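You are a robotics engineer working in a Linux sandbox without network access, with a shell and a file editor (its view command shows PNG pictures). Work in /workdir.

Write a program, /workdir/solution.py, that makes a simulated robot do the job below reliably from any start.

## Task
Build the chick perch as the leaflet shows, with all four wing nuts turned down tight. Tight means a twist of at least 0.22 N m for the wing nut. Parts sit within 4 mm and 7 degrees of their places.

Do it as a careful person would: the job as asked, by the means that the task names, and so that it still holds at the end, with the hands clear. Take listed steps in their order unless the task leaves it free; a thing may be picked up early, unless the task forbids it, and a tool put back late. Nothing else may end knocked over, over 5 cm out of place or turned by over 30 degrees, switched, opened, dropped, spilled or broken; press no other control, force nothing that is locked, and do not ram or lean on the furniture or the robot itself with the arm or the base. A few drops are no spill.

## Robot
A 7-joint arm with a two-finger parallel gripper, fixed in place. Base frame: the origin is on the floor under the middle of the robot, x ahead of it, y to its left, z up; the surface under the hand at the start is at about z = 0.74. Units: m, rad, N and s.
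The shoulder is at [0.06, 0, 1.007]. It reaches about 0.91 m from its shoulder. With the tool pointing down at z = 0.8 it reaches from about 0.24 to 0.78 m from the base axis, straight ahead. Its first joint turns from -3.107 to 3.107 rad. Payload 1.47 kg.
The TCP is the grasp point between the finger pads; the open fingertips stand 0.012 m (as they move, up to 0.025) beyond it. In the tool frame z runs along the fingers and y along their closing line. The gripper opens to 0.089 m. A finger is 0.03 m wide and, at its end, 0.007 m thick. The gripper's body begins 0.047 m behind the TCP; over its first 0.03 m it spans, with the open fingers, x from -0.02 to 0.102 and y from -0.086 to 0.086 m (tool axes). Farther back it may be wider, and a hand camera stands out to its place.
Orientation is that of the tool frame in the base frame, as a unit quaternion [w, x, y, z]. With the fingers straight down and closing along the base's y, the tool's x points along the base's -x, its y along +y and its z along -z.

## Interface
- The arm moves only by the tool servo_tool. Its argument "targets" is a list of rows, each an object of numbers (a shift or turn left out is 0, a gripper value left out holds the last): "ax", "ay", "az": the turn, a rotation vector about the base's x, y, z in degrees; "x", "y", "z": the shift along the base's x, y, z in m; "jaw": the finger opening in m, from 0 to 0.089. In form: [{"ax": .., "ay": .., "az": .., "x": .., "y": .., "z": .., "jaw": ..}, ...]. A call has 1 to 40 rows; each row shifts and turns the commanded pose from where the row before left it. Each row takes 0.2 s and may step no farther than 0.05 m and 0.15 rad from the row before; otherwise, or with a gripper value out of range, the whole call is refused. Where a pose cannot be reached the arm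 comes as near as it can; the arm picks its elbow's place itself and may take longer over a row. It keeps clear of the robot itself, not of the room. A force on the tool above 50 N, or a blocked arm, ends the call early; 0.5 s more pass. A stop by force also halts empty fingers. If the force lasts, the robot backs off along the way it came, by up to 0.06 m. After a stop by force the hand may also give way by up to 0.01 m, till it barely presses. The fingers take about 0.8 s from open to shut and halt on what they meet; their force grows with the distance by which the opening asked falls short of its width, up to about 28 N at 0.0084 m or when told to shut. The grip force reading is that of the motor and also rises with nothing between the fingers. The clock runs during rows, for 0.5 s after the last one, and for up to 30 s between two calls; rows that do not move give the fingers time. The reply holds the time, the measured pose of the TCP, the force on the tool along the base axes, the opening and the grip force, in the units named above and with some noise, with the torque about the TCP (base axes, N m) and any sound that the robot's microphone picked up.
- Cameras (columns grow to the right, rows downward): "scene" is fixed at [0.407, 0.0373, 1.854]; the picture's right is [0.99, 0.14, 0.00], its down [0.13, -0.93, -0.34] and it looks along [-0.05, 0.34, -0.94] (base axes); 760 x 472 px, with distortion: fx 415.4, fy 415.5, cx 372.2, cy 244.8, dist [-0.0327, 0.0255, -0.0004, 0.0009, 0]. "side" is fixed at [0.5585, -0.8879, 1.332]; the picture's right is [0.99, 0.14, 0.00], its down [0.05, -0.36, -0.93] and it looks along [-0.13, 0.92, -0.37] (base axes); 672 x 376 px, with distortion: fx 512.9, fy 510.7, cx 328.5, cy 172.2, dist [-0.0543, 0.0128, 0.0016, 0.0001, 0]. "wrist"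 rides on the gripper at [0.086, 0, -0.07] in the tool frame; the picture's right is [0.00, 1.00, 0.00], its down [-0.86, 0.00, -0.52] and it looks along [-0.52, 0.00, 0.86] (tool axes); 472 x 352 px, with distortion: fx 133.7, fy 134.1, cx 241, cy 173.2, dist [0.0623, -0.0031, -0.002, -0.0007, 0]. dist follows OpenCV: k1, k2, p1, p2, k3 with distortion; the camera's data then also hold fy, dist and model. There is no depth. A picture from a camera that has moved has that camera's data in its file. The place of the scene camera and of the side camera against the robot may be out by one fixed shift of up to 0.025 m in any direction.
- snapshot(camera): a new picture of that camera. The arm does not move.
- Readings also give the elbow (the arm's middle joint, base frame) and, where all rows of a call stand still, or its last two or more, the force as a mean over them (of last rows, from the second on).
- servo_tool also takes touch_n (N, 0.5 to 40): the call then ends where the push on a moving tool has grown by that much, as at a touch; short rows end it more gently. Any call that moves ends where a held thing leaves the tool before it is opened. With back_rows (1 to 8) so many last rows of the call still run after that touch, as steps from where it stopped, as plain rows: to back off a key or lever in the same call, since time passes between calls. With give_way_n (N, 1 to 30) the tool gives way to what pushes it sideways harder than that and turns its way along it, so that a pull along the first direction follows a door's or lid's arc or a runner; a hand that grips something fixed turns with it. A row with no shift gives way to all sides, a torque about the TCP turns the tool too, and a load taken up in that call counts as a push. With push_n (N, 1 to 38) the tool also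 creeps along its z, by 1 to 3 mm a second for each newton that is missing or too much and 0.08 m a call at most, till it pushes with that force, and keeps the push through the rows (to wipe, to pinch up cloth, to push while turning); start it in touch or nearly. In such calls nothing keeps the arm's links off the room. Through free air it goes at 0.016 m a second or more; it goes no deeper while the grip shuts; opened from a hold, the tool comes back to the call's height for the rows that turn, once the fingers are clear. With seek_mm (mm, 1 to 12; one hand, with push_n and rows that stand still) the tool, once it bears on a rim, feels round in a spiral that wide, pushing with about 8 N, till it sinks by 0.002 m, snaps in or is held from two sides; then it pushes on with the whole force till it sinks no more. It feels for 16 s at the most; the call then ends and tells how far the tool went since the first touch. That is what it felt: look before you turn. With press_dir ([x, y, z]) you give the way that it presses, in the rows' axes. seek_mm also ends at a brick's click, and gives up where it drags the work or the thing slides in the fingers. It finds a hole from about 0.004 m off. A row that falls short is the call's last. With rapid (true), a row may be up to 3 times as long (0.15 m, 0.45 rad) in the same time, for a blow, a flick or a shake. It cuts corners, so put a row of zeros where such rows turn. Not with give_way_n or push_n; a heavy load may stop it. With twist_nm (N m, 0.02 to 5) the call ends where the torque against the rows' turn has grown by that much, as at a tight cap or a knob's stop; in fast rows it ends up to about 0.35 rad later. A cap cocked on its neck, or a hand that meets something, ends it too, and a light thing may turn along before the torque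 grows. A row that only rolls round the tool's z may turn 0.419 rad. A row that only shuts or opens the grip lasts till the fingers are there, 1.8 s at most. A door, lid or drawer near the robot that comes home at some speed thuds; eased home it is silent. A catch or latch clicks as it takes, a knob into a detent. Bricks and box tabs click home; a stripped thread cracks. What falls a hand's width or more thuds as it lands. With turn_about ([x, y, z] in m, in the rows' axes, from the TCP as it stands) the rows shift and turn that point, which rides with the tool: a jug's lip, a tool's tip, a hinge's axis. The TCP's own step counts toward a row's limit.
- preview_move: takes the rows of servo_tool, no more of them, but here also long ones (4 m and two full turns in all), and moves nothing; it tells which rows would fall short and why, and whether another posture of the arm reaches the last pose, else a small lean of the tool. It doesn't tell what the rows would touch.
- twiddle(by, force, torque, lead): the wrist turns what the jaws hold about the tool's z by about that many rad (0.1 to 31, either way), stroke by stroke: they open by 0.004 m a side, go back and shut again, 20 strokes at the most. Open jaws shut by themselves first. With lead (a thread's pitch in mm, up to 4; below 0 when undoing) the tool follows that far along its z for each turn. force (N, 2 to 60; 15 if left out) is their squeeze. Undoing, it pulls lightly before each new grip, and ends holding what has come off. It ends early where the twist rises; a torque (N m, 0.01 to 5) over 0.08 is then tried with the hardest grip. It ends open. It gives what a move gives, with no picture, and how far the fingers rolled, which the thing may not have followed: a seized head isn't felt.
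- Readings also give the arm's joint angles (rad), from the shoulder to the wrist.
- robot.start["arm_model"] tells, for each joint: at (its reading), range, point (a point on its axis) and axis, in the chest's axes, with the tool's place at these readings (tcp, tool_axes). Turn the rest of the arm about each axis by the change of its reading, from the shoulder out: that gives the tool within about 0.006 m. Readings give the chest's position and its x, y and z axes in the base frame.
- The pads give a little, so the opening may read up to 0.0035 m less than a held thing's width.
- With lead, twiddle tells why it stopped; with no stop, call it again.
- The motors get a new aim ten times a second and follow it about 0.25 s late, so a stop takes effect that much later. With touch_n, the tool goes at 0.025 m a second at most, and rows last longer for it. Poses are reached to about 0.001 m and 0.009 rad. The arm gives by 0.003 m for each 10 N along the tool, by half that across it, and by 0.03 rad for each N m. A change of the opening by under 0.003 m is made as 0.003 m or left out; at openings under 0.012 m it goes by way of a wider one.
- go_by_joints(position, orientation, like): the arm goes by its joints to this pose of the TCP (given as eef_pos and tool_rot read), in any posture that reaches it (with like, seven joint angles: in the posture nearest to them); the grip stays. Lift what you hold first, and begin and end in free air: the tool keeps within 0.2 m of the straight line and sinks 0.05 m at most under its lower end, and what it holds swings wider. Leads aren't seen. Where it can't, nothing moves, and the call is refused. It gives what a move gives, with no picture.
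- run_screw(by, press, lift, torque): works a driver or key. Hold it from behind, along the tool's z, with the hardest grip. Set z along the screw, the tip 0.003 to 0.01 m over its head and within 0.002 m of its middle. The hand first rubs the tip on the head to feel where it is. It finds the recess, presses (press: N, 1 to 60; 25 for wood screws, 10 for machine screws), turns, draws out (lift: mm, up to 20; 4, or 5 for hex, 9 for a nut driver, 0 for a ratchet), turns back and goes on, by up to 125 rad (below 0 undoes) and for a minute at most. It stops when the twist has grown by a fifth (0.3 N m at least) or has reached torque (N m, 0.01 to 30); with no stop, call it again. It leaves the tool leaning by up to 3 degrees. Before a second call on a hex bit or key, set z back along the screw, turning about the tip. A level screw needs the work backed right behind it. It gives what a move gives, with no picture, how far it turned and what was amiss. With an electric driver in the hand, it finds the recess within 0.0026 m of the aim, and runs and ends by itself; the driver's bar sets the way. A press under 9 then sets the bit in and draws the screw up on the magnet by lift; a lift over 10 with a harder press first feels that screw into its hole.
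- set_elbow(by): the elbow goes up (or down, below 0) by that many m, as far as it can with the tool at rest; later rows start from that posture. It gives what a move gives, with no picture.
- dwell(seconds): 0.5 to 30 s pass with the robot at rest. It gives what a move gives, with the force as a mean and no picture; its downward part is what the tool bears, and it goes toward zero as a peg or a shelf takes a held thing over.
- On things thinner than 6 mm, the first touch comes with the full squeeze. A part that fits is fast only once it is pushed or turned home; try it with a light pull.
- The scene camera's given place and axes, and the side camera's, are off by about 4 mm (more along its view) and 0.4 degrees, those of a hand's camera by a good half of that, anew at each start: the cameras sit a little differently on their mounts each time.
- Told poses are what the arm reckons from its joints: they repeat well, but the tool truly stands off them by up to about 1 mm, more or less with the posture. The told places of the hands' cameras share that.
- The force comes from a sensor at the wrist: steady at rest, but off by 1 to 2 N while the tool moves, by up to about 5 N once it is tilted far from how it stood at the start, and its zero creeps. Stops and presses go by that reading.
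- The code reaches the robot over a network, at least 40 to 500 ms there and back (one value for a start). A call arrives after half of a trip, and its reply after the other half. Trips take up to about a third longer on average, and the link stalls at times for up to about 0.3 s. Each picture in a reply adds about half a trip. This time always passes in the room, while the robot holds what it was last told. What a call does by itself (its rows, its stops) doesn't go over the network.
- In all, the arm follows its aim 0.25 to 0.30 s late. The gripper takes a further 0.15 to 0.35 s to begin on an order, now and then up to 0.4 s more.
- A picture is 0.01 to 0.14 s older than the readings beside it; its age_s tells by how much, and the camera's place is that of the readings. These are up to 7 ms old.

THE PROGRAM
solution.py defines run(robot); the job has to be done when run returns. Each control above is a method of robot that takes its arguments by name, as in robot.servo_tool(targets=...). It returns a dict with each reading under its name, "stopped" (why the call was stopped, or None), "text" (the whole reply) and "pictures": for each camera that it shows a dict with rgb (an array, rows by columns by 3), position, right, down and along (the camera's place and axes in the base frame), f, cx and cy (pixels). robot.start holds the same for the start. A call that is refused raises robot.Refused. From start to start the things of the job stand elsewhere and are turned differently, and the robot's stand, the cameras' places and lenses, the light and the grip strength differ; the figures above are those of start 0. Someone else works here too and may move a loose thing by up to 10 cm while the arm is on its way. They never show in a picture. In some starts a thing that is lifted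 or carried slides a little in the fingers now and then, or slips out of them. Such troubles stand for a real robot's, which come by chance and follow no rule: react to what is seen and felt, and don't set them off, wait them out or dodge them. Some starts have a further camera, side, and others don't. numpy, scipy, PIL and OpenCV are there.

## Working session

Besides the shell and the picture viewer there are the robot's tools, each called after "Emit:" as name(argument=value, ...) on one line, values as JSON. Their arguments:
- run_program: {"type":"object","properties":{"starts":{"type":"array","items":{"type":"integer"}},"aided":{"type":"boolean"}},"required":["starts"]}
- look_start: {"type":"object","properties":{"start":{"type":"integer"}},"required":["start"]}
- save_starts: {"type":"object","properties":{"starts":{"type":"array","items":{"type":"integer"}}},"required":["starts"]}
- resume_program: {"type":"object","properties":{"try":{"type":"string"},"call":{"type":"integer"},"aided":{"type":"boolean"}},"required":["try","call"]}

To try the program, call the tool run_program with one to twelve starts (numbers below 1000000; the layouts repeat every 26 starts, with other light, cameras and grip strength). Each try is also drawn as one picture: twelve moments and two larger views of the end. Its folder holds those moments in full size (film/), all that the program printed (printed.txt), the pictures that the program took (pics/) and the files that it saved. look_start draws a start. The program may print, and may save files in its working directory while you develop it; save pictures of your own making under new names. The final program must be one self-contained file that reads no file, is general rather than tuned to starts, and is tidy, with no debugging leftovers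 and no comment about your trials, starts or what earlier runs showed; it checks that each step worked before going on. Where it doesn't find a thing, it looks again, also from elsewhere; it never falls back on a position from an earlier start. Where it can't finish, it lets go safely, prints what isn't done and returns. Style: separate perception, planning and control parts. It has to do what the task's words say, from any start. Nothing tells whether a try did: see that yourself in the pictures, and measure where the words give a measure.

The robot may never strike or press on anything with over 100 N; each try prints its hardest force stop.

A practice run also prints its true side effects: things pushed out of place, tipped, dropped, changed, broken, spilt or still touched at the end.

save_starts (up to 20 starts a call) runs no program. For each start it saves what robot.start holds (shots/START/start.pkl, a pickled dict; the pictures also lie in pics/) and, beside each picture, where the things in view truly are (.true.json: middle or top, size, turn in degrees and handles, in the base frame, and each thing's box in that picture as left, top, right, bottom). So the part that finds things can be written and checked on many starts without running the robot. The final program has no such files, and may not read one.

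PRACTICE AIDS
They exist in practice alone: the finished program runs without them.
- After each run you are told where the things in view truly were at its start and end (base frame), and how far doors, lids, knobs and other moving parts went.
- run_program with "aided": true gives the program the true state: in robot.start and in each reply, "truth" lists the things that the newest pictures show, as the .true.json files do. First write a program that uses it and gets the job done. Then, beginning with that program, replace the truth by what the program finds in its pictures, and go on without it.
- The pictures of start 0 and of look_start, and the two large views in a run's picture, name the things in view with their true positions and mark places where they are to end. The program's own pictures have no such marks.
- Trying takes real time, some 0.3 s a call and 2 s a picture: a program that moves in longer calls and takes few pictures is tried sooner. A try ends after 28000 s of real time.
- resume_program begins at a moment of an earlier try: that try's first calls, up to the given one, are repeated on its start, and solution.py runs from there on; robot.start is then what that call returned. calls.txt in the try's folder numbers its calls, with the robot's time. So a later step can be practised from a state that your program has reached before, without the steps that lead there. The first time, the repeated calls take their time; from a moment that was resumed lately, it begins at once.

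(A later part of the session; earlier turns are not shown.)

```bash
cd /workdir/dev; cat src/g_job.py
```

```text
# ======================================================================================
# The job
# ======================================================================================

SURE, LIKELY = 0.33, 0.15               # scores of a search that end a hunt at once, and that will do at its end
BASE_MATCH = 0.45


class Worker:
    """Finds, fetches and carries parts; what it holds rides on the tool at self.grip."""

    def __init__(self, robot):
        self.arm, self.scene = Arm(robot), Scene()
        self.held, self.grip, self.width = None, None, None
        self.survey_heights = cycle((0.26, 0.32, 0.23))

    # ---------------------------------------------------------------- moving

    def outline(self):
        """Points on the hand and on what it holds, in the tool frame."""
        hand = hand_skin(round(self.arm.gap, 3))
        return np.vstack([hand, apply(self.grip, self.held.shape.skin)]) if self.held else hand

    def obstacles(self):
        return self.scene.without(self.held)

    def go(self, goal, roughly=False):
        """Takes the tool to a pose by a clear way; roughly means that as near as the arm gets will do."""
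        arm = self.arm
        for _ in range(3):
            by = route(self.scene, arm.aim, goal) if self.held and self.held.shape not in RAILS else ()
            free = arm.follow(*travel(arm.aim, goal, self.outline(), self.obstacles(), bool(self.held), by))
            self.check_hold()
            if not free or norm(arm.force) > 7:
                raise Setback("the arm has met something")
            arm.raise_elbow()
            if (abs(step_between(arm.tool, goal)) < 6 * SLACK).all():
                return
        if not roughly:
            raise Setback("the arm does not get to its goal")

    def open_to(self, opening):
        """Sets the empty fingers, after rising to where they have room for it."""
        arm = self.arm
        if abs(opening - arm.gap) > 0.003:
            sweep = np.vstack([hand_skin(round(gap, 3)) for gap in np.linspace(arm.gap, opening, 3)])
            tool = clear_above(arm.aim, sweep, self.obstacles())
            if tool[2, 3] > arm.aim[2, 3] + 0.005:
                arm.follow([tool])
            arm.send([opening])

    def withdraw(self):
        self.go(within_reach([0.38, azimuth(place_of(self.arm.tool)), HIGH, 0, 0, 0]))

    def check_hold(self):
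        """Raises a setback if what was held has left the fingers, or has turned over in them."""
        arm, thing = self.arm, self.held
        if thing is None:
            return
        thing.pose = arm.tool @ self.grip
        if arm.gap < self.width - 0.004:
            arm.send([STILL] * 3)
        if arm.gap < 0.002:
            self.held = None
            thing.pose = standing(*thing.place[:2], yaw_of(thing.pose), min(thing.place[2], TABLE + thing.shape.radius))
            thing.lose()
            raise Slip(f"the {thing.shape.name} slipped out of the fingers")
        if abs(arm.gap - self.width) > 0.004:
            self.width, thing.astray = arm.gap, True
            raise Setback(f"the {thing.shape.name} has shifted in the fingers")

    # ---------------------------------------------------------------- looking

    def look_from(self, eye):
        """A view from as near to eye as the camera gets."""
        if not self.held:
            self.open_to(WIDE_OPEN)
            if abs(self.arm.joints[2]) > 0.8:           # the upper arm has wound itself round
                self.withdraw()
                self.arm.unwind()
        tool = viewpoint(eye, self.outline(), self.obstacles())
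        if tool is not None:
            self.go(tool, roughly=True)
        return self.arm.look()

    def look_about(self, point, size):
        """Views of the table round a point, from above and from four sides, for a thing of some size."""
        bearings = azimuth(point) + np.arange(4) * np.pi / 2
        eyes = point[:2] + np.vstack([np.zeros(2), (0.1 + 0.3 * size) * np.c_[np.cos(bearings), np.sin(bearings)]])
        tops = [thing.top for thing in self.scene.built if norm((thing.place - point)[:2]) < thing.shape.radius + 0.05]
        return [self.look_from(np.r_[eye, max([TABLE + 0.19 + 0.4 * size, *np.add(tops, 0.09)])]) for eye in eyes]

    def look_round(self, radius=0.42):
        """Views of the whole table from high above."""
        bearings = np.arange(-40, 111, 30) * DEG
        views = []
        for bearing in bearings[::1 if azimuth(place_of(self.arm.tool)) < bearings.mean() else -1]:
            self.go(from_polar([radius, bearing, HIGH, 0, 0, -30 * DEG]), roughly=True)
            views.append(self.arm.look())
        return views

    def survey(self):
        """Finds the table, the base and all the parts, and learns the camera's true mount from the base."""
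        arm = self.arm
        arm.unwind()
        views = []
        for radius in (0.42, 0.5, 0.35):
            views += self.look_round(radius)
            scene = Scene.from_overview(views)
            if scene.complete:
                break
        if scene.base is None:
            raise Setback("the base is not to be seen")
        self.scene, close = scene, []
        for roll, tilt in ((-140, 0), (-70, 0), (0, 25), (70, 0), (140, 0)):
            self.go(hand_down(scene.base.place + 0.2 * UP, azimuth(scene.base.place) + roll * DEG, tilt * DEG))
            close.append(arm.look())
        close += [self.look_from(eye) for eye in survey_eyes(scene, next(self.survey_heights))]
        pose, score = fit(BASE, scene.base.pose, close, [], (0.01, 0.01, 0.001, 0, 0, 0.05), (5, 4, 3, 2, 1.5, 1.5),
                          calibrate=True)
        if score < BASE_MATCH:
            raise Setback("the base is not where it seemed to be")
        scene.move_base(pose)
        arm.mount = inv(close[0].told) @ close[0].camera
        for view in views:
            view.camera = view.told @ arm.mount
        if not scene.find_holder(views + close):
            raise Setback("the cup and the mirror are not to be seen")
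        scene.take_stock(views + close)

    def hunt(self, thing, points):
        """Searches for a lost thing round one point after another."""
        best = Sighting(None, 0.0)
        for point in points:
            for _ in range(2):
                found = self.scene.search(thing, self.look_about(point, thing.shape.radius), point)
                point, before = apply(found.pose, thing.shape.middle), point
                if found.score < 0.1 or norm((point - before)[:2]) < 0.05:
                    break
            best = best_of([best, found])
            if best.score > SURE:
                break
        if best.score < LIKELY:
            raise Setback(f"the {thing.shape.name} is not to be seen")
        thing.pose, thing.lost = best.pose, False

    def locate(self, thing):
        """Checks from close by where a loose thing and its neighbours are, hunting for any that is gone."""
        scene = self.scene
        for _ in range(3):
            if thing.lost:
                self.hunt(thing, hunting_grounds(scene, thing.middle))
            view = self.look_from(np.r_[thing.middle[:2], thing.top + 0.115 + 0.9 * thing.shape.radius])
            scene.check(thing, view)
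            for other in scene.gone_from(view):
                other.lose()
                with suppress(Setback):
                    self.hunt(other, [other.middle])
            if not thing.lost:
                return view
        raise Setback(f"the {thing.shape.name} is not where it seemed to be")

    def sight_base(self, views, about):
        """Brings the base's pose up to date, most exactly round a point."""
        scene = self.scene
        attempt = partial(fit, BASE, scene.base.pose, views, scene.known(scene.base), pivot=shift(*about))
        found = attempt((0.002, 0.002, 0.0006, 0, 0, 0.012))
        if found.score < 0.7:
            found = best_of([found, attempt((0.01, 0.01, 0.0006, 0, 0, 0.05), (12, 8, 5, 3, 2, 1.5))])
        if found.score < BASE_MATCH:
            raise BaseMoved("the base has moved")
        scene.move_base(found.pose)

    def sight_held(self, view, slide=0.003):
        """Brings the held thing's pose in the hand up to date."""
        self.check_hold()
        self.held.pose = refined_in_hand(self.held.shape, self.held.pose, view, self.scene.known(self.held), slide)
        self.grip = inv(view.tool) @ self.held.pose

    # ---------------------------------------------------------------- taking and letting go

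    def take(self, thing, grasp, view):
        """Picks a thing up by a grasp that was planned from a view."""
        arm, others = self.arm, self.scene.known(thing)
        way, lowest = way_out(grasp.tool), apply(grasp.tool, hand_skin(grasp.opening))[:, 2].min()
        way *= (thing.top + (0.024 if thing.astray else 0.008) - lowest) / way[2]
        self.open_to(grasp.opening)
        self.go(within_reach(to_polar(shift(*way) @ grasp.tool)))
        views, before = [view, arm.look()], thing.pose
        thing.pose = refined(thing.shape, before, views, others).pose
        if not shows(thing, views[-1], others):
            thing.pose = before
            thing.lose()
            raise Setback(f"the {thing.shape.name} is no longer where it was")
        goal = thing.pose @ inv(before) @ grasp.tool
        arm.settle(shift(*way * (arm.aim[2, 3] - goal[2, 3]) / way[2]) @ goal)
        if trouble := self.clasp(thing, grasp, goal):
            thing.shunned.append(grasp.tool)
            arm.send([grasp.opening])
            arm.feel(way, 8, 0.005)
            raise Setback(trouble)

    def clasp(self, thing, grasp, goal):
        """Brings the open fingers to their goal, shuts them and lifts; gives what went wrong, or None."""
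        arm, name = self.arm, thing.shape.name
        if not any(arm.feel_to(goal, 4, 0.003) for _ in range(2)) and arm.height > goal[2, 3] + 0.002:
            return f"the hand met something on its way to the {name}"
        arm.send([0.0])
        if not max(0.002, grasp.width - 0.005) < arm.gap < grasp.width + 0.003:
            return f"the fingers did not close well on the {name}"
        miss = apply(inv(arm.tool), place_of(goal))         # the pads make up for it only along their closing line
        self.held, self.width, self.grip = thing, arm.gap, shift(miss[0], 0, miss[2]) @ grasp.grip
        for _ in range(2):
            lifted = arm.feel_to(shift(z=0.025) @ goal, 8, 0.005)
            self.check_hold()
            if lifted:
                return None
        self.held = None
        return f"the {name} is stuck"

    def let_go(self):
        """Opens the fingers a little and draws them off the thing."""
        arm, thing = self.arm, self.held
        thing.pose, self.held = arm.tool @ self.grip, None
        arm.send([arm.gap + 2 * SPARES[1] + 0.001])
        rise = thing.top + 0.012 - apply(arm.tool, self.outline())[:, 2].min()
        arm.feel(np.clip(rise, 0.005, 0.06) * way_out(arm.tool), 5, 0.005)

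    def hover(self, pose, point=(0, 0, 0), lift=0.0):
        """Lifts the held thing a little and sets it over a pose, most exactly at a point of it."""
        arm = self.arm
        tool = pose @ inv(self.grip)
        tool[2, 3] = arm.aim[2, 3] + lift
        if lift:
            arm.follow([shift(z=lift) @ arm.aim], [tool])
        arm.settle(tool)
        lever = apply(self.grip, point)
        arm.settle(shift(*((tool - arm.tool)[:2, :3] @ lever)) @ tool)

    def set_down(self):
        """Leaves the held thing on a free part of the table, as upright as the grip allows."""
        arm, thing = self.arm, self.held
        for poses in resting_poses(thing.shape, free_spot(self.scene, thing)):
            seat = seating(self.grip, self.width, [shift(z=0.002) @ pose for pose in poses], self.scene.known(thing))
            if seat is not None:
                break
        else:
            raise Setback(f"there is no room to set the {thing.shape.name} down")
        seat = shift(z=-0.002) @ seat
        self.go(shift(z=0.02) @ seat @ inv(self.grip))
        self.sight_held(arm.look())
        self.hover(seat)
        arm.lower_to((seat @ inv(self.grip))[2, 3] - 0.008, 2, 0.0015)
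        self.check_hold()
        self.let_go()
        thing.pose = plainest(thing.shape, seat)
        if lean_of(seat) < RIGHTING * DEG:
            thing.pose = standing(*thing.middle[:2], yaw_of(seat))
        thing.shunned.clear()

    def drag_out(self, thing):
        """Slides a thing that the fingers cannot get round into the open."""
        arm, plan = self.arm, drag(self.scene, thing)
        thing.shunned.clear()
        if plan is None:
            thing.lose()
            raise Setback(f"the {thing.shape.name} cannot be got at")
        tool, way, pressing = plan
        self.open_to(0.0)
        self.go(way_in(tool)[0])
        if arm.feel_to(way_in(tool)[-1], 4, 0.004):
            touched = not arm.lower_to(tool[2, 3] - 0.005 * pressing, 2, 0.0015)
            if touched:
                arm.send([np.r_[(-1 if pressing else 2) * GRID * UP, 0, 0, 0]])
            arm.feel(way, 10, 0.004)
        for pose in way_in(arm.aim)[::-3]:
            arm.feel_to(pose, 8, 0.005)
        thing.pose = shift(*way) @ thing.pose
        thing.lose()

    def fetch(self, shape, seats, rise):
        """Picks up the handiest loose part of a kind; one that has fallen or is hard to get at is first put right."""
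        scene = self.scene

        def effort(thing):
            grasp = direct_grasp(thing, seats, scene.known(thing), rise)
            return (10 if grasp is None else grasp.cost) - 30 * thing.astray + 7 * thing.tries

        thing = min(scene.loose(shape), key=effort)
        thing.tries += 1
        for _ in range(5):
            view = self.locate(thing)
            if grasp := direct_grasp(thing, seats, scene.known(thing), rise):
                return self.take(thing, grasp, view)
            if grasp := rough_grasp(thing, free_spot(scene, thing), scene.known(thing)):
                self.take(thing, grasp, view)
                self.set_down()
            else:
                self.drag_out(thing)
        raise Setback(f"the {shape.name} cannot be taken squarely")

    def recover(self, setback):
        """Gets clear of the work after a setback, and leaves what is held in a safe place."""
        arm = self.arm
        with suppress(Setback):
            arm.feel(0.04 * UP, 6, 0.004)
            self.check_hold()
            if self.held:
                self.set_down()
        if thing := self.held:
            with suppress(Setback):
                arm.lower_to(TABLE, 3, 0.004)
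                self.let_go()
            thing.lose()
        with suppress(Setback):
            self.withdraw()
            if not self.held:
                arm.unwind()
            if isinstance(setback, BaseMoved):
                self.scene.find_base(self.look_round())
```

```bash
cd /workdir; grep -n "" runs/044_start261/log.txt | cut -c1-200 | sed -n '/#95 /,/#175 /p' | grep -v "    view\| set_e " | cut -d: -f2- | cut -c1-170 | head -130
```

```text
(no output)
```

```bash
cd /workdir/dev; cat src/e_planning.py
```

```text
# ======================================================================================
# Planning
# ======================================================================================

# A way to hold a kind of part. The hand comes from the part's top, or from so far round to its side; it twists about
# that direction and tilts about its own closing line (degrees). It aims at a height and a station along the part,
# which lie at a depth and an offset in the pads. Skews are further twists and leans that the closing pads straighten
# out. Earlier entries are better.
Hold = namedtuple("Hold", "height twists tilts depths offsets stations skews sides",
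                  defaults=[(0.0,), (0.0,), ((0, 0),), (0,)])
Grasp = namedtuple("Grasp", "tool opening grip width cost")

ALL_ROUND, ALONG, ACROSS = tuple(range(0, 360, 15)), (0, 180), (90, 270)
TILTS = (0, 15, -15, 30, -30, 42, 52)
STEEP_TILTS = (-45, -38, -52, -60, 45, -75, 75, -90, 90, -105, 105)
OVERTURNED_TILTS = (135, -135, 150, -150, 165, -165, 180, 120, -120)
SKEWS = tuple((twist, lean) for lean in (0, 12, -12, 24, -24) for twist in (0, 20, -20))
RAIL_HOLD = Hold(0.011, ALONG, (0, 12, -12, 24), (0.008, 0.005, 0.002), stations=(0.03, 0.0, -0.03))
RAIL_STATIONS = (0.0, -0.05, 0.05, -0.09, 0.09, -0.12, 0.12)
HOLDS = {                               # good for building a part in
    PALE_RAIL: [RAIL_HOLD],
    STAINED_RAIL: [RAIL_HOLD],
    SPACER: [Hold(0.033, ALL_ROUND, TILTS, (0.012, 0.005), (0.0, -0.006))],
    PEG: [Hold(0.046, ALL_ROUND, TILTS, (0.01, 0.005), (0.0, -0.006, 0.006))],
    NUT: [Hold(0.008, ALONG, (0,), (0.005,))],
    CUP: [Hold(0.037, ALL_ROUND, TILTS, (0.01, 0.006))],
    MIRROR: [Hold(0.074, ALONG, TILTS, (0.012,))],
}
ROUGH_HOLDS = {                         # good enough for moving a part to a better place, or standing it up
    **dict.fromkeys(RAILS, [
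        RAIL_HOLD._replace(stations=RAIL_STATIONS),
        Hold(RAIL_Z / 2, ALONG, (0, 15, -15), (-0.005, -0.009), stations=RAIL_STATIONS, sides=(90, -90))]),
    SPACER: [*HOLDS[SPACER],
             Hold(0.034, ACROSS, STEEP_TILTS, (0.012, 0.008, 0.005), (0.0, -0.006)),
             Hold(SPACER_Z / 2, ALONG, (*TILTS, -42), (0.008, 0.004), (0.0, -0.008, 0.008), skews=SKEWS[:3],
                  sides=(90, -90))],
    PEG: [*HOLDS[PEG],
          Hold(0.046, ACROSS, STEEP_TILTS, (0.006, 0.0045, 0.003), (0.0, -0.006, -0.011, 0.008)),
          Hold(0.012, ACROSS, (90, -90, 70, -70), (0.003,), (0.0, -0.006, 0.006))],
    NUT: [Hold(0.008, ALONG, TILTS, (0.005, 0.002), (0.0, -0.008, 0.008), skews=SKEWS[:3]),
          Hold(0.017, ALONG, TILTS, (0.005,), (0.0, -0.009, 0.009), (-0.012, 0.012), SKEWS),
          Hold(0.016, ACROSS, TILTS, (0.006, 0.003), (0.0, -0.008, 0.008), skews=SKEWS[:3]),
          Hold(0.014, ACROSS, STEEP_TILTS + OVERTURNED_TILTS, (0.004, 0.003), (0.0, -0.0125, 0.0125)),
          Hold(0.005, ALONG, (180, 160, -160), (0.005,), (0.0, -0.008, 0.008), skews=SKEWS[:3]),
          Hold(0.005, ALONG, (0, 20, -20), (0.003, 0.0), (0.0, -0.008, 0.008), sides=(100, -100))],
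    CUP: [*HOLDS[CUP],
          Hold(0.033, ACROSS, STEEP_TILTS + OVERTURNED_TILTS, (0.01, 0.006), (0.0, -0.006, 0.006)),
          Hold(0.022, ALL_ROUND, (135, -135, 128, -128, 180, 160, -160), (0.008, 0.004), (0.0, -0.006, 0.006))],
    MIRROR: [*HOLDS[MIRROR],
             Hold(0.06, ACROSS, STEEP_TILTS, (0.004, 0.0015), (0.0, -0.014, 0.014)),
             Hold(0.03, ACROSS, STEEP_TILTS, (0.004, 0.0015), (0.0, -0.014, 0.014)),
             Hold(0.05, ALONG, (90, -90, 70, -70), (0.0, -0.01))],
}
RIGHTING = 46                           # degrees of lean from which a part that is let go comes to stand by itself
RELEASES = {                            # the leans at which a part may be let go on the table
    **dict.fromkeys(RAILS, (0, 20, 45, 90)),
    SPACER: (0, 20, 90), PEG: (0, 82), NUT: (0, 15, 30, 38, 101, 155), CUP: (0, 48, 85, 100, 180), MIRROR: (0, 90),
}
SPARES = (0.008, 0.005, 0.003)          # room between each open finger and the part
GRID = 0.00104                          # the arm comes to rest in steps of about this length
ROLL_LIMIT = 160 * DEG
STRETCH = 0.644                         # the farthest that the wrist is taken from the shoulder
EASY_REACH = 0.68                       # the fingers can point straight down so far from the shoulder
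ROOMY = 0.006                           # more clearance than this is no better for a grasp
TIGHT = 0.0012
TRAVEL_ROOM = 0.015
STRIDE = np.array([0.03, 0.05, 0.03, 0.11, 0.09, 0.09])        # the most that a polar pose changes in one row
RING = ((-0.145, 0), (-0.145, -0.2), (FRONT_X, -0.225), (REAR_X, -0.225), (0.17, -0.2),     # points round the base
        (0.17, 0), (0.17, 0.2), (REAR_X, 0.225), (FRONT_X, 0.225), (-0.145, 0.2))
CARRY_HEIGHT = 0.062                    # clear of any part that stands on the table, wherever that may be


def stretch(tool):
    """The way from the shoulder to the wrist for a tool pose."""
    axis = tool[:3, 2]
    flange = place_of(tool) - 0.247 * axis - SHOULDER
    across = flange - (flange @ axis) * axis
    return flange - 0.076 * across / norm(across)


def in_reach(tool):
    wrist = stretch(tool)
    return norm(wrist) <= STRETCH and norm(wrist[:2]) >= 0.13 and abs(to_polar(tool)[3]) <= ROLL_LIMIT


def within_reach(polar):
    """The tool pose for a polar pose, drawn in or pushed out as far as the arm needs."""
    polar = np.array(polar)
    for _ in range(150):
        wrist = stretch(from_polar(polar))
        if norm(wrist) > STRETCH + 0.002:
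            polar[0] -= 0.003
        elif norm(wrist[:2]) < 0.129 or polar[0] < 0.19:
            polar[0] += 0.003
        else:
            break
    return from_polar(polar)


def tops_of(things):
    return np.vstack([apply(thing.pose, thing.shape.tops) for thing in things])


def room(tool, points, things, grounded=True):
    """How far the hand, given as points that ride on the tool, stays from the things; 0 if it meets the table."""
    points = apply(tool, points)
    least = distances(points, things, grounded=grounded).min() if points[:, 2].min() > TABLE + TIGHT else 0.0
    if least > 0:                       # a bolt or a corner could stand in between the points
        tops = apply(inv(tool), tops_of(things))
        tops = tops[norm(tops[:, :2], axis=1) < 0.14]
        least = min(distance_to(solid, tops).min(initial=least) for solid in BODY)
    return least


def clear_above(tool, points, things):
    """The tool pose, raised as far as it takes for the points on it to be clear."""
    for rise in np.arange(0, 0.2, 0.01):
        raised = within_reach(to_polar(shift(z=rise) @ tool))
        if room(raised, points, things) > 0.01:
            break
    return raised


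def crowding(clearance):
    return 3 * (max(0.0, ROOMY - clearance) / ROOMY) ** 2


def width_between(pads, thing, breadth):
    """How wide a thing is in a strip of some breadth; pads is the pose of the middle between the fingertips."""
    points = apply(inv(pads) @ thing.pose, thing.shape.skin)
    return 2 * np.abs(points[(abs(points[:, 0]) < breadth / 2) & (points[:, 2] < 0.001), 1]).max(initial=0.0)


def postures(thing, holds):
    """Cost and pose of the pads for each way of holding that the arm reaches, and their pose once they have closed."""
    for rank, hold in enumerate(holds):
        for side, twist, tilt, (skew, lean), *choices in product(
                hold.sides, hold.twists, hold.tilts, hold.skews,
                *map(enumerate, (hold.depths, hold.offsets, hold.stations))):
            ranks, (depth, offset, station) = zip(*choices)
            aim = thing.pose @ shift(z=hold.height) @ turn(x=side * DEG) @ turn(z=twist * DEG) @ shift(station)
            within = shift(-offset, 0, depth)
            pads = aim @ hand_down((0, 0, 0), skew * DEG, tilt * DEG) @ turn(x=lean * DEG) @ within
            if abs(pads[2, 1]) < 0.6 and pads[2, 2] < -0.55 and in_reach(pads @ shift(z=-0.024)):
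                angles = min(abs(tilt), 45) + abs(skew) + 2 * abs(lean) + np.arccos(-pads[2, 2]) / DEG
                cost = angles / 40 + 2 * abs(pads[2, 1]) + 0.4 * (rank + sum(ranks)) + 0.1 * abs(to_polar(pads)[3])
                yield cost, pads, aim @ hand_down((0, 0, 0), 0, tilt * DEG) @ within


def grasps(thing, holds, things):
    """The clear ways to take a thing that have not failed yet, the best first."""
    ready = []
    for index, (cost, pads, square) in enumerate(sorted(postures(thing, holds), key=lambda posture: posture[0])):
        while ready and ready[0][0] <= cost:
            yield heappop(ready)[2]
        width = round(width_between(square, thing, 0.03), 4)
        back = shift(z=-fingertip(width))
        tool = pads @ back
        if any(norm(tool - failed) < 0.3 for failed in thing.shunned):
            continue
        if (shut := room(tool, hand_skin(round(width, 3)), things)) < TIGHT:
            continue
        stages = (0.0, 0.03) if abs(tool[2, 1]) < 0.12 else (0.0, 0.015, 0.03)
        for spare in SPARES:
            opening = round(width_between(pads, thing, 0.04) + 2 * spare, 3)
            if opening > WIDE_OPEN:
                continue
            clearance = min(room(shift(*out * way_out(tool)) @ tool, hand_skin(opening), things) for out in stages)
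            if clearance > TIGHT:
                total = cost + crowding(min(spare, clearance, 2 * shut))
                grasp = Grasp(tool, opening, inv(square @ back) @ thing.pose, width, total)
                heappush(ready, (total, (index, spare), grasp))
    while ready:
        yield heappop(ready)[2]


def seating(grip, width, seats, things, rise=0.03):
    """Of the poses that a held thing may take from some height above, the one that suits the hand best, or None."""
    options = []
    for seat in seats:
        tool = seat @ inv(grip)
        if tool[2, 2] < -0.55 and in_reach(tool) and in_reach(shift(z=rise) @ tool):
            clearance = room(tool, hand_skin(min(round(width + 2 * SPARES[1], 3), WIDE_OPEN)), things)
            if clearance > TIGHT:
                options.append((crowding(clearance / 2) + 0.1 * abs(to_polar(tool)[3]), len(options), seat))
    return min(options)[2] if options else None


def transfer(options, seats, things, rise=0.03):
    """The first of the grasps from which their thing can also be put onto one of the seats, or None."""
    tried = set()
    for grasp in options:
        kind = tuple(np.round(grasp.grip[:3, 2:] if len(seats) > 4 else grasp.grip[:3], 3).ravel())
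        if kind not in tried and seating(grasp.grip, grasp.width, seats, things, rise) is not None:
            return grasp
        tried.add(kind)
    return None


def direct_grasp(thing, seats, things, rise):
    """The best grasp for building a thing in as it stands, or None."""
    if thing.lost or lean_of(thing.pose) > (4 if thing.shape is not PEG else 35) * DEG:
        return None
    return transfer(grasps(thing, HOLDS[thing.shape], things), seats, things, rise)


def resting_poses(shape, spot):
    """For each lean at which a thing may be let go, the most upright first, its poses on a spot of the table.

    One that stays lying gets its top towards the robot, from where it is the easiest to stand up.
    """
    for lean in RELEASES[shape]:
        poses = []
        for twist, side in product(ALONG if shape in RAILS else ALL_ROUND, {lean, -lean}):
            pose = spot @ turn(z=twist * DEG) @ turn(x=side * DEG) @ shift(*-shape.middle)
            if shape in RAILS or lean < RIGHTING or pose[:3, 2] @ away_at(place_of(spot)) < 0.05:
                poses.append(shift(z=TABLE - apply(pose, shape.skin)[:, 2].min()) @ pose)
        yield poses


def rough_grasp(thing, spot, things):
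    """The grasp with which a thing can be left the most upright on a spot, or None."""
    choices = list(resting_poses(thing.shape, spot))
    for seats, options in zip(choices, tee(grasps(thing, ROUGH_HOLDS[thing.shape], things), len(choices))):
        if (grasp := transfer(options, seats, things)) is not None:
            return grasp
    return None


def elbow_room(points, tops):
    """The room that the hand has, as far as it matters, to lean any way round some points among the tops of things."""
    rises = tops[:, 2] - points[:, 2].min()
    return (norm(points[:, None, :2] - tops[:, :2], axis=2) - 0.8 * rises)[:, rises > 0.005].min(initial=0.07)


def stages(way):
    """Shifts closely spaced along a way, from its end back to its start."""
    return [shift(*share * way) for share in np.linspace(1, 0, int(norm(way) / 0.014) + 2)]


def ways_to_slide(scene, thing):
    """The free ways by which a thing comes to where it can be taken, or at least nearer to that, the best first."""
    things, core = scene.known(thing), apply(thing.pose, thing.shape.core)
    tops, foot = tops_of(things), np.r_[thing.middle[:2], core[:, 2].min()]

    def passable(way):
        swept = np.vstack([apply(stage, core) for stage in stages(way)]) + 0.002 * UP
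        return scene.within_table(foot + way) > 0.05 and distances(swept, things, grounded=False).min() > 0

    def openness(way):
        beyond = max(0.0, norm((foot + way - SHOULDER)[:2]) - EASY_REACH)
        return elbow_room((foot + way)[None], tops) - beyond - 0.1 * norm(way)

    def worth(way):
        """It may turn as it slides, so each of several turns in which it could be taken counts."""
        ends = (Thing(thing.shape, shift(*way) @ turned_about(thing.pose, foot, twist * UP)) for twist in (-1, 0, 1))
        return sum(any(grasps(end, ROUGH_HOLDS[end.shape], things)) for end in ends) + openness(way) - openness(0 * UP)

    ways = (length * turn(z=bearing * DEG)[:3, 0] for length, bearing in product((0.035, 0.06, 0.1), ALL_ROUND))
    rated = sorted(((worth(way), way) for way in ways if passable(way)), key=lambda pair: -pair[0])
    return [way for value, way in rated if value > 0]


def finger_stances():
    """Turns of the tool, the steepest first, each with the points of its shut fingertips that are the lowest."""
    stances = []
    for tilt, lean, heading in product((0, 12, -12, 25, -25, 40, -40, 52, -52), (0, 20, -20, 40, -40), ALL_ROUND):
        tool = hand_down((0, 0, 0), heading * DEG) @ turn(x=lean * DEG) @ turn(y=tilt * DEG)
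        if tool[2, 2] < -0.55:
            fingers = apply(tool, hand_skin(0.0)[len(BODY_SKIN):])
            stances.append((tool, fingers[fingers[:, 2] < fingers[:, 2].min() + 0.012]))
    return sorted(stances, key=lambda stance: stance[0][2, 2])


def behind(points, way, tool, tips):
    """The tool, moved so that its fingertips stand just behind some points and just over the lowest of them."""
    axes = turn(z=np.arctan2(way[1], way[0]))[:3, :3]
    points, tips = points @ axes, tips @ axes
    return shift(*axes @ [points[:, 0].min() - tips[:, 0].max() - 0.004, points[:, 1].mean() - tips[:, 1].mean(),
                          points[:, 2].min() - tips[:, 2].min() + 0.003]) @ tool


def on_top(points, _, tool, tips):
    """The tool, moved so that its fingertips rest on the highest of some points."""
    top, tip = (rows[abs(rows[:, 2] - end) < 0.002].mean(0) for rows, end in ((points, points[:, 2].max()),
                                                                              (tips, tips[:, 2].min())))
    return shift(*top - tip) @ tool


def drag(scene, thing):
    """For sliding a thing with shut fingers: their pose, their way and whether they press on it; or None."""
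    things, fingers = scene.known(thing), hand_skin(0.0)
    points, stances = apply(thing.pose, thing.shape.skin), finger_stances()

    def clear(poses, obstacles, grounded=False):
        return all(in_reach(pose) and room(pose, fingers, obstacles, grounded) > 2 * TIGHT for pose in poses)

    @lru_cache(maxsize=None)
    def accessible(entries, past_it):
        outer, *inner = way_in(tool := np.reshape(entries, (4, 4)))
        return clear([tool, *inner[::-1]], things + [thing] * past_it) and clear([outer], things, grounded=True)

    for placing, way, stance in product((behind, on_top), ways_to_slide(scene, thing), stances):
        tool = placing(points, way, *stance)
        if (accessible(tuple(tool.flat), placing is behind)
                and clear((stage @ tool for stage in stages(way)), things)
                and accessible(tuple((shift(*way) @ tool).flat), False)):
            return tool, way, placing is on_top
    return None


def way_in(tool):
    """Poses that lead along the fingers to just over a tool pose."""
    return [shift(z=0.008) @ tool @ shift(z=-back) for back in (0.06, 0.04, 0.02, 0.0)]


def along(corners, count):
    """Evenly timed radii and azimuths on a way by corners."""
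    marks = np.cumsum(np.r_[0, abs(np.diff(corners, axis=0) / STRIDE[:2]).max(1)])
    return np.stack([np.interp(np.linspace(0, marks[-1], count), marks, column) for column in corners.T], 1)


def route(scene, start, end):
    """The corners by which to carry a small part: round the perch rather than over it, where a fall does most harm."""
    rails = [thing for thing in scene.built if thing.shape is STAINED_RAIL]
    posts = (scene.base.pose @ shift(*at) @ turn(x=np.pi) for at in RING)
    first, *ring, last = (to_polar(pose)[:2] for pose in (start, *posts, end))

    def harm(corners):
        radii, bearings = along(np.array([first, *corners, last]), 80).T
        points = np.c_[SHOULDER[:2] + radii[:, None] * np.c_[np.cos(bearings), np.sin(bearings)], 0 * radii + TABLE]
        weights = (1 + 15 * ramp(distances(points, rails, 0.07), 0.07, 0.03)
                   + 2 * ramp(distances(points, scene.things), 0.03, 0.01)
                   + 40 * ramp(scene.within_table(points), 0.075, 0.02) + 40 * (abs(radii - 0.46) > 0.26))
        return weights[1:] @ norm(np.diff(points, axis=0), axis=1)

    return min(([ring[(entry + sense * step) % len(ring)] for step in range(count)]
                for count, entry, sense in product(range(6 if rails else 1), range(len(ring)), (1, -1))), key=harm)


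def travel(start, end, points, things, low, by=()):
    """A clear way for points on the tool: up, round the robot or by some corners, and down, as lists of poses.

    A low way is for a load: it keeps just over the loose parts, and rises only where something stands higher.
    """
    def count(first, last):
        return int(np.ceil(abs(last - first) / STRIDE[:len(first)] - 0.05).max())

    def leg(first, last):
        return [within_reach(polar) for polar in np.linspace(first, last, count(first, last) + 1)[1:]]

    first, last, fine = to_polar(start), to_polar(end), 4
    relief = Relief(things, TABLE + CARRY_HEIGHT, TRAVEL_ROOM)
    corners = np.array([first[:2], *by, last[:2]])
    polars = np.linspace(first, last, fine * max(1, count(first, last), sum(map(count, corners, corners[1:]))) + 1)
    polars[:, :2] = along(corners, len(polars))
    apart = abs(np.subtract.outer(*[np.arange(len(polars))] * 2)) / fine
    needs = np.full(len(polars), TABLE if low else max(first[2], last[2]))
    needs[[0, -1]] = np.maximum(needs[0], (first[2], last[2]))
    for _ in range(6):
        polars[:, 2] = np.minimum((needs - 0.025 * np.maximum(apart - 1, 0)).max(1), 1.17)
        lacks = np.array([relief.lack(apply(within_reach(polar), points)).max() for polar in polars])
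        if lacks.max() < 0.001:
            break
        needs = np.where(lacks > 0, np.maximum(needs, polars[:, 2] + lacks), needs)
    legs = [leg(first, polars[0]), [within_reach(polar) for polar in polars[fine::fine]], leg(polars[-1], last)]
    legs = [poses for poses in legs if poses]
    legs[-1][-1] = end
    return legs


def viewpoint(eye, points, things):
    """A clear tool pose that brings the camera as near as may be to eye, or None."""
    options = []
    tilts = (28, 10) if eye[2] > TABLE + 0.22 else (10, 28)
    for tilt, roll in product(tilts, (0, -45, 45, -90, 90)):
        wish = hand_down(eye, azimuth(eye) + roll * DEG, tilt * DEG) @ inv(CAMERA)
        for rise in np.arange(0, 0.2, 0.02):
            tool = within_reach(to_polar(shift(z=rise) @ wish))
            if room(tool, points, things) > TRAVEL_ROOM:
                miss = norm(place_of(tool @ CAMERA) - eye)
                options.append((miss + 0.0002 * abs(roll) + 0.0005 * abs(tilt - tilts[0]), len(options), tool))
                break
        if options and min(options)[0] < 0.006:
            break
    return min(options)[2] if options else None


def survey_eyes(scene, height, spacing=0.17):
    """Places for the camera that cover the table as far as the arm reaches, to and fro."""
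    eyes = []
    for lap, radius in enumerate((0.31, 0.47, 0.63, 0.78)):
        for bearing in np.arange(-1.4, 2.8, spacing / radius)[::(-1) ** lap]:
            eye = np.array([*SHOULDER[:2] + radius * np.array([np.cos(bearing), np.sin(bearing)]), TABLE + height])
            if scene.within_table(eye) > -0.01 and distances(eye[None] - 0.2 * UP, scene.things, 0.1)[0] > -0.02:
                eyes.append(eye)
    return eyes


def hunting_grounds(scene, start, spacing=0.26):
    """Points to search round for a lost thing: where it was, and then all over the table, the nearest first."""
    frame, half = scene.table
    steps = [((np.arange(count) + 0.5) / count * 2 - 1) * size
             for size, count in zip(half, np.round(2 * half / spacing))]
    points = [apply(frame, [x, y, 0]) for x, y in product(*steps)]
    return [start, *sorted((point for point in points if norm((point - SHOULDER)[:2]) < FULL_REACH),
                           key=lambda point: norm(point - start))]


def free_spot(scene, thing):
    """An upright pose for a thing where the hand reaches it well, and has room to lean to any side."""
    spots = [standing(*SHOULDER[:2], bearing) @ standing(radius, 0, twist, 0) for radius, bearing, twist in product(
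        np.arange(0.32, 0.63, 0.02), np.arange(-1.4, 2.8, 0.04), (0, 0.8, -0.8) if thing.shape in RAILS else (0,))]
    spine = np.linspace(-1, 1, 7)[:, None] * [thing.shape.radius, 0, 0]
    tops = tops_of(scene.known(thing))

    def worth(spot):
        return (elbow_room(apply(spot, spine), tops) - 0.02 * norm((place_of(spot) - thing.middle)[:2])
                - 0.1 * abs(norm((place_of(spot) - SHOULDER)[:2]) - 0.48))

    return max((spot for spot in spots if scene.within_table(apply(spot, spine)).min() > 0.06), key=worth)


def spiral(reach):
    """Steps on the arm's grid round a middle, the nearest first."""
    square = product(range(-reach, reach + 1), repeat=2)
    steps = [np.array(step, float) for step in square if 0 < norm(step) < reach + 0.5]
    return sorted(steps, key=lambda step: (norm(step), np.arctan2(*step)))


def probes(aim):
    """Poses at and round an aim at which to feel for the way in."""
    return (shift(*step * GRID) @ aim for step in [np.zeros(2), *spiral(3)])
```

```bash
cd /workdir; grep -v "    view\| set_e " runs/044_start261/log.txt | cut -c1-150 | awk '/#9[0-9] /{f=1} f{print} /#172 /{exit}' | head -120; grep -v "    view\| set_e " runs/044_start261/log.txt | head -5 | cut -c1-150
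```

```text
      #91 servo 30 [-206.6  723.7   23.7   69.5]   -> [489.9 352.6 921.3] F [-0.36, 0.07, -0.26] T [0.03, -0.04, 0.0] g 0.0889 q [36  5  3 -1  1]  
    fit pale rail 1 score 0.98 moved [3.1 0.3 0.1] [ 0.  -0.  -1.4] err[0.1 0.5 1.1] yaw-0.2 tilt0
    spot pale rail [0.93]
    grasp cost 0.1 open 50 lean 0
  > take pale rail   t=189
      #93 servo 1 [0. 0. 0. 0.] [0.05]  -> [490.1 352.5 921.3] F [-0.13, -0.02, -0.21] T [0.02, -0.06, -0.02] g 0.0499 q [36  5  3 -1  1]  
      #94 servo 16 [  63.5   24.4 -131.2  -42.9]   -> [553.1 376.8 790.4] F [0.23, 0.03, -0.24] T [0.05, -0.02, 0.0] g 0.0499 q [41 41 -5  4 40]  
    fit pale rail 2 score 0.97 moved [0.7 0.2 0.2] [ 0.  -0.  -0.1] err[-0.2  0.4  1.3] yaw-0.3 tilt0
    fit pale rail 1 score 0.98 moved [0. 0. 0.] [-0. -0. -0.] err[-0.2  0.3  1.3] yaw-0.3 tilt0
      #96 servo 2 [-0.7 -0.2  0.  -0.1]   -> [553.1 376.8 790.5] F [0.1, -0.5, 0.0] T [0.07, 0.01, 0.0] g 0.0499 q [41 41 -5  4 40]  
      #97 servo 8 [ -0.  -0. -22.   0.]  {'touch_n': 4} -> [552.6 375.9 768.1] F [-0.2, 0.1, 0.3] T [-0.01, -0.02, -0.01] g 0.0499 q [41 43 -5  4 40] 
      #98 servo 1 [0. 0. 0. 0.] [0.0]  -> [552.6 375.9 768.3] F [0.04, 0.15, 0.0] T [0.02, 0.04, 0.0] g 0.0341 q [41 43 -5  4 40]  
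      #99 servo 6 [-0.   0.1 25.   0. ]  {'touch_n': 8} -> [552.6 376.9 793.3] F [-0.2, -0.2, -0.9] T [0.03, -0.05, -0.01] g 0.0341 q [41 40 -5  4 40]
  > present base   t=202
      #100 servo 28 [-172.7 -246.1   47.6   95.3]   -> [527.9 322.1 929.6] F [-0.1, -0.1, 0.2] T [0.01, -0.01, -0.01] g 0.0 q [37 21 -3  1 21] stopped
      #101 servo 3 [0. 0. 0. 0.]   -> [527.9 322.1 929.6] F [-0.02, 0.04, -0.28] T [0.04, 0.0, -0.01] g 0.0 q [37 21 -3  1 21]  
!! SETBACK the pale rail slipped out of the fingers
  > recover  t=206
      #102 servo 10 [ 0.  0. 40.  0.]  {'touch_n': 6} -> [527.9 322.4 970. ] F [0.1, 0.1, -0.3] T [-0.01, 0.01, 0.0] g 0.0 q [37 19 -3  1 21]  
      #103 servo 15 [-154.4 -106.2  120.6   21.6]   -> [ 373.2  215.9 1090.3] F [-0.45, -0.34, -0.25] T [-0.01, 0.04, -0.01] g 0.0 q [ 36 -19  -1   0 
      #104 servo 2 [0. 0. 0. 0.] [0.089]  -> [ 373.   215.8 1090.4] F [0.1, -0.1, -0.01] T [0.01, 0.02, -0.01] g 0.0889 q [ 36 -19  -1   0   1]  
      #105 go_by 0 [0. 0. 0. 0.]  {'position': [0.3893156323900593, 0.22704892482356162, 1.09], 'orientation': [5.84646863052072e-17, 0.95480078575982
  > lay_pale_rail t=215
  > fetch pale rail   t=215
  > locate pale rail t=215
  > hunt pale rail  t=215
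      #106 servo 14 [  50.4   46.7 -137.6    1.3]   -> [440.  273.6 952.6] F [0.23, 0.0, -0.4] T [0.01, -0.02, -0.01] g 0.0889 q [35 -6  1  0  0]  
      #108 servo 21 [155.3 164.8 -58.3 -88.3]   -> [594.9 438.  894.5] F [0.0, 0.04, -0.54] T [-0.01, -0.01, 0.01] g 0.0889 q [ 52  61  -9 -19 103]  
      #110 servo 28 [-179.2  -43.7    0.   147.9]   -> [415.5 394.9 894.1] F [0.23, -0.04, -0.07] T [0.03, 0.02, 0.02] g 0.0889 q [  5  10  39  31 -79
      #113 servo 16 [ -45.7 -208.7    0.   -15.5]   -> [370.  186.  894.2] F [0.24, -0.01, -0.29] T [0.03, -0.06, -0.02] g 0.0889 q [ -3 -25  24  52 -
      #115 servo 10 [175.6  -6.5   0.  -60.5]   -> [545.9 179.5 894.5] F [0.01, 0.26, -0.13] T [-0.04, -0.04, -0.04] g 0.0889 q [-24   3  43  -8   5] 
    spot pale rail [0.89]
    SEARCH pale rail score 0.81 at [517.8 341.2 749.7] lean 0 err[-0.2  0.2  0.7] yaw-0.3 tilt0
      #118 servo 11 [-62.4 136.4  27.1  16.3]   -> [483.3 316.3 921.6] F [-0.37, 0.13, -0.21] T [0.01, -0.05, -0.02] g 0.0889 q [-15   0  51  -2   2] 
    fit pale rail 1 score 0.97 moved [-3.   0.3  0. ] [ 0.   0.  -0.4] err[-0.2  0.5  0.7] yaw-0.4 tilt0
    spot pale rail [0.93]
    grasp cost 3.0 open 44 lean 0
  > take pale rail   t=250
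      #121 servo 1 [0. 0. 0. 0.] [0.044]  -> [483.3 316.1 921.5] F [-0.09, 0.0, -0.11] T [0.0, -0.02, -0.01] g 0.0437 q [-15   0  51  -2   2]  
      #122 servo 14 [ 154.4   25.1 -114.5  -35.9]   -> [637.2 341.3 806.9] F [0.16, 0.0, -0.19] T [0.03, 0.01, -0.01] g 0.0437 q [ 12  54  31 -27  44]
    fit pale rail 2 score 0.96 moved [0.3 0.2 0.1] [ 0.   0.  -0.1] err[-0.6  0.3  0.8] yaw-0.5 tilt0
    fit pale rail 1 score 0.96 moved [0.  0.1 0.1] [-0.  0.  0.] err[-0.7  0.2  0.9] yaw-0.5 tilt0
      #125 servo 2 [-0.3 -0.4  0.  -0.1]   -> [637.7 340.7 807.1] F [0.1, -0.3, 0.0] T [0.05, 0.02, -0.01] g 0.0437 q [29 50  3 -2 32]  
      #126 servo 12 [  0.    0.  -35.9   0. ]  {'touch_n': 4} -> [637.5 340.6 770.6] F [0.1, -0.3, 0.0] T [0.05, 0.02, 0.0] g 0.0437 q [29 53  2 -2 32
      #127 servo 1 [0. 0. 0. 0.] [0.0]  -> [637.5 340.6 770.9] F [0.01, -0.26, -0.02] T [0.03, -0.02, -0.03] g 0.0341 q [29 53  2 -2 32]  
      #128 servo 6 [ 0.  0. 25.  0.]  {'touch_n': 8} -> [637.4 340.5 796.7] F [0.0, -0.3, -1.4] T [0.04, -0.1, -0.01] g 0.0341 q [29 50  2 -2 32]  
  > set_down t=266
      #129 servo 17 [-144.   183.9   -5.5   50.9]   -> [493.2 524.2 790.9] F [0.08, 0.14, -0.33] T [0.01, 0.02, -0.01] g 0.0341 q [ 43  55  13 -12   6
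    fit pale rail 1 score 0.88 moved [-0.3  0.1  0.3] [ 0.  -3.5 -0. ] err[ 0.3  0.2 -0.1] yaw0.0 tilt4
      #131 servo 3 [5.8 7.2 0.  0. ]   -> [498.7 531.3 790.4] F [0.2, -0.1, -0.3] T [-0.08, 0.07, 0.04] g 0.0341 q [ 43  54  13 -12   6]  
      #132 servo 2 [-0.2  0.3  0.   0. ]   -> [498.6 531.4 790.5] F [-0.2, -0.5, 0.0] T [-0.05, 0.02, 0.05] g 0.0341 q [ 43  54  13 -12   6]  
      #133 servo 19 [  0.    0.  -28.3   0. ]  {'touch_n': 2} -> [498.9 531.7 782.2] F [-0.3, 0.0, 0.2] T [0.02, -0.07, -0.02] g 0.0341 q [ 43  54  13
  > let_go t=276
      #134 servo 1 [0. 0. 0. 0.] [0.0451]  -> [498.9 531.7 782.2] F [-0.14, -0.13, 0.0] T [0.03, -0.01, -0.01] g 0.0447 q [ 43  54  13 -12   6]  
      #135 servo 6 [-0.   0.  26.4  0. ]  {'touch_n': 5} -> [499.3 532.1 808.8] F [-0.4, -0.1, -0.3] T [0.01, -0.06, -0.02] g 0.0447 q [ 43  52  13 -1
  > locate pale rail t=279
      #136 servo 1 [0. 0. 0. 0.] [0.089]  -> [499.3 532.1 808.6] F [-0.06, -0.13, -0.08] T [0.01, -0.03, -0.01] g 0.0889 q [ 43  52  13 -12   6]  
      #137 servo 14 [-109.6 -133.3  112.9   -0. ]   -> [389.2 398.4 921.6] F [-0.21, -0.35, 0.21] T [-0.02, -0.02, -0.01] g 0.0889 q [32 -2 18  1 -1] 
    spot pale rail []
    fit pale rail 1 score 0.38 moved [2.1 0.6 0. ] [-0.  -0.   0.3] err[ -8.1 -11.4 -22.5] yaw0.8 tilt7
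    fit pale rail 1 score 0.47 moved [ 0.2 -0.1 -0.1] [ 0. -0.  0.] err[  4.4   3.9 -22.6] yaw0.8 tilt7
    grasp cost 1.2 open 50 lean 0
  > take pale rail   t=284
      #139 servo 1 [0. 0. 0. 0.] [0.05]  -> [389.3 398.6 921.6] F [0.03, -0.04, -0.06] T [-0.02, 0.02, 0.0] g 0.0499 q [32 -2 18  1 -1]  
      #140 servo 14 [ -17.7  -23.1 -115.3    0.3]   -> [371.  376.2 806.3] F [0.14, -0.07, -0.26] T [0.02, -0.01, 0.0] g 0.0499 q [34 18 17 -8  5]  
    fit pale rail 2 score 0.31 moved [0.8 0.  0. ] [ 0.  -0.   0.1] err[  4.1   3.4 -22.5] yaw0.8 tilt7
    fit pale rail 1 score 0.01 moved [-0.  0.  0.] [-0. -0.  0.] err[  4.7   4.2 -22.5] yaw0.8 tilt7
!! SETBACK the pale rail is no longer where it was
  > recover  t=290
      #142 servo 10 [ 0.  0. 40.  0.]  {'touch_n': 6} -> [371.3 375.7 846.3] F [-0.1, -0.1, -0.1] T [0.02, 0.0, -0.01] g 0.0499 q [33 13 18 -6  3]  
      #143 servo 22 [-69.2 -83.  244.2  -0.4]   -> [ 301.8  293.  1090.1] F [-0.12, -0.31, -0.14] T [0.05, 0.02, -0.01] g 0.0499 q [ 30 -20  16   6  -
      #144 servo 2 [0. 0. 0. 0.] [0.089]  -> [ 301.9  293.  1090.2] F [0.03, -0.12, -0.06] T [0.01, 0.0, -0.02] g 0.0889 q [ 30 -20  16   6  -5]  
      #145 go_by 0 [0. 0. 0. 0.]  {'position': [0.3146627876327073, 0.30845885397430023, 1.09], 'orientation': [5.539169951628682e-17, 0.9046151029807
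  > lay_pale_rail t=301
  > fetch pale rail   t=301
  > locate pale rail t=301
  > hunt pale rail  t=301
      #146 servo 18 [  86.   103.7 -196.3   -0.2]   -> [400.  411.9 894.1] F [0.07, 0.07, -0.02] T [0.0, 0.0, 0.01] g 0.0889 q [47  5  4 -1  1]  
      #148 servo 7 [ 96.  115.3   0.    0. ]   -> [497.1 527.7 894.1] F [0.5, 0.52, -0.07] T [0.0, 0.0, 0.0] g 0.0889 q [49 29  1 -1  1]  
      #150 servo 8 [-201.7  -25.7    0.    14.5]   -> [295.2 501.6 894.4] F [-0.38, -0.25, 0.07] T [-0.02, -0.02, -0.01] g 0.0889 q [56  8  8 -3  3]  
      #152 servo 8 [  10.6 -205.     0.   -14.5]   -> [305.3 297.2 894. ] F [-0.17, -0.46, 0.05] T [-0.02, -0.04, -0.01] g 0.0889 q [ 48 -24   3   4  
      #154 servo 10 [195.8  59.8   0.  -59.5]   -> [501.6 356.8 893.9] F [0.3, 0.1, -0.22] T [0.03, -0.06, 0.01] g 0.0889 q [ 22  16  25 -47  87]  
    spot pale rail []
    SEARCH pale rail score 0.52 at [424.  440.8 773.1] lean 7 err[-0.  -0.2  1.1] yaw0.3 tilt7
      #156 servo 15 [-104.9   51.2   68.1   59.6]   -> [396.7 407.4 962. ] F [-0.13, -0.02, 0.22] T [-0.01, -0.03, -0.01] g 0.0889 q [21 -5 30  6 -4] 
    fit pale rail 1 score 0.98 moved [0.5 0.4 0.1] [-0.1 -0.1 -0.1] err[0.5 0.2 1.2] yaw0.3 tilt7
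    fit pale rail 1 score 0.98 moved [0.  0.  0.1] [ 0.  0. -0.] err[0.5 0.2 1.2] yaw0.3 tilt7
    grasp cost 0.8 open 50 lean 8
  > take pale rail   t=325
      #159 servo 1 [0. 0. 0. 0.] [0.05]  -> [396.8 407.5 961.9] F [-0.04, -0.03, 0.14] T [0.03, -0.04, -0.01] g 0.0499 q [20 -4 30  6 -4]  
      #160 servo 15 [  -7.8    0.8 -111.1   -1.1]   -> [388.8 408.7 850.6] F [0.28, 0.11, -0.52] T [0.05, 0.02, -0.02] g 0.0499 q [ 27  25  29 -19  15
    fit pale rail 2 score 0.98 moved [-0.2  0.1  0.1] [-0.6 -0.8  0.1] err[0.2 0.3 1.3] yaw0.2 tilt7
    fit pale rail 1 score 0.97 moved [0.1 0.  0.1] [ 0. -0. -0.] err[0.3 0.4 1.3] yaw0.2 tilt7
      #163 servo 2 [-0.5  0.3  0.   0.1]   -> [388.3 408.9 850.9] F [-0.1, -0.2, 0.1] T [0.05, 0.0, -0.01] g 0.0499 q [ 43  23  11 -12  11]  
      #164 servo 19 [  3.8  -3.1 -55.2   0. ]  {'touch_n': 4} -> [392.7 404.3 795.2] F [-0.2, -0.2, -0.3] T [0.03, -0.02, -0.01] g 0.0499 q [ 45  28  
      #165 servo 1 [0. 0. 0. 0.] [0.0]  -> [392.4 405.1 795.8] F [-0.33, 0.04, -0.09] T [0.01, 0.04, 0.0] g 0.0341 q [ 45  28   8 -12  11]  
      #166 servo 6 [-0.1  0.7 25.2  0. ]  {'touch_n': 8} -> [392.1 405.8 821.4] F [-0.1, -0.3, -1.4] T [0.0, 0.02, -0.01] g 0.0341 q [ 45  25   8 -12 
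  > set_down t=342
      #167 servo 11 [ -7.2 -12.6 -33.6  -0.1]   -> [387.  394.4 795.4] F [-1.78, -2.46, 11.93] T [-0.24, -0.07, 0.0] g 0.0341 q [41 22 10 -7  5]  
!! SETBACK the arm has met something
  > recover  t=346
      #168 servo 10 [ 0.  0. 40.  0.]  {'touch_n': 6} -> [385.1 392.6 827.9] F [-0.1, -0.1, -1.0] T [-0.03, 0.03, -0.01] g 0.0341 q [40 19 11 -5  3]  
  > set_down t=348
      #169 servo 8 [ -0.8  -0.2 -41.2   0. ]   -> [386.3 395.4 793.7] F [-1.54, -1.46, 11.17] T [-0.2, -0.03, 0.03] g 0.0341 q [41 23 10 -6  4]  
!! SETBACK the arm has met something
      #170 servo 14 [  0.    0.  -53.1   0. ]  {'touch_n': 3} -> [386.6 395.4 793.3] F [0.0, 0.0, 0.0] T [0.01, -0.05, -0.03] g 0.0341 q [41 23 10 -6 
  > let_go t=352
      #171 servo 1 [0. 0. 0. 0.] [0.0451]  -> [386.6 395.5 793.3] F [-0.05, -0.02, -0.16] T [0.0, 0.01, -0.01] g 0.0455 q [41 23 10 -6  4]  
      #172 servo 6 [ 0.  -0.  27.4  0. ]  {'touch_n': 5} -> [386.6 395.2 820.8] F [-0.2, 0.0, -0.1] T [0.01, -0.02, -0.02] g 0.0455 q [40 20 11 -5  4]
  > survey t=0
      #1 servo 4 [ 0.   0.  95.3  0. ] [0.089]  -> [ 480.3  233.  1090.1] F [0.1, 0.0, -0.2] T [0.0, 0.01, -0.01] g 0.0889 q [  24    1    5    0 -151
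      #2 go_by 0 [0. 0. 0. 0.]  {'position': [0.40983944527549215, 0.1939390691153692, 1.09], 'orientation': [5.928161191185416e-17, 0.968142193375727
      #3 servo 27 [ -28.  -463.8   -0.1  -68.8]   -> [ 381.8 -268.9 1089.5] F [-0.45, -0.17, -0.21] T [-0.03, -0.03, 0.0] g 0.0889 q [-10 -38 -24 -24 
      #5 servo 13 [ 91.9 196.6   0.   30. ]   -> [ 473.3  -73.1 1089.7] F [-0.39, 0.25, -0.46] T [-0.03, -0.11, -0.01] g 0.0889 q [ 10 -35 -16 -15  11
```

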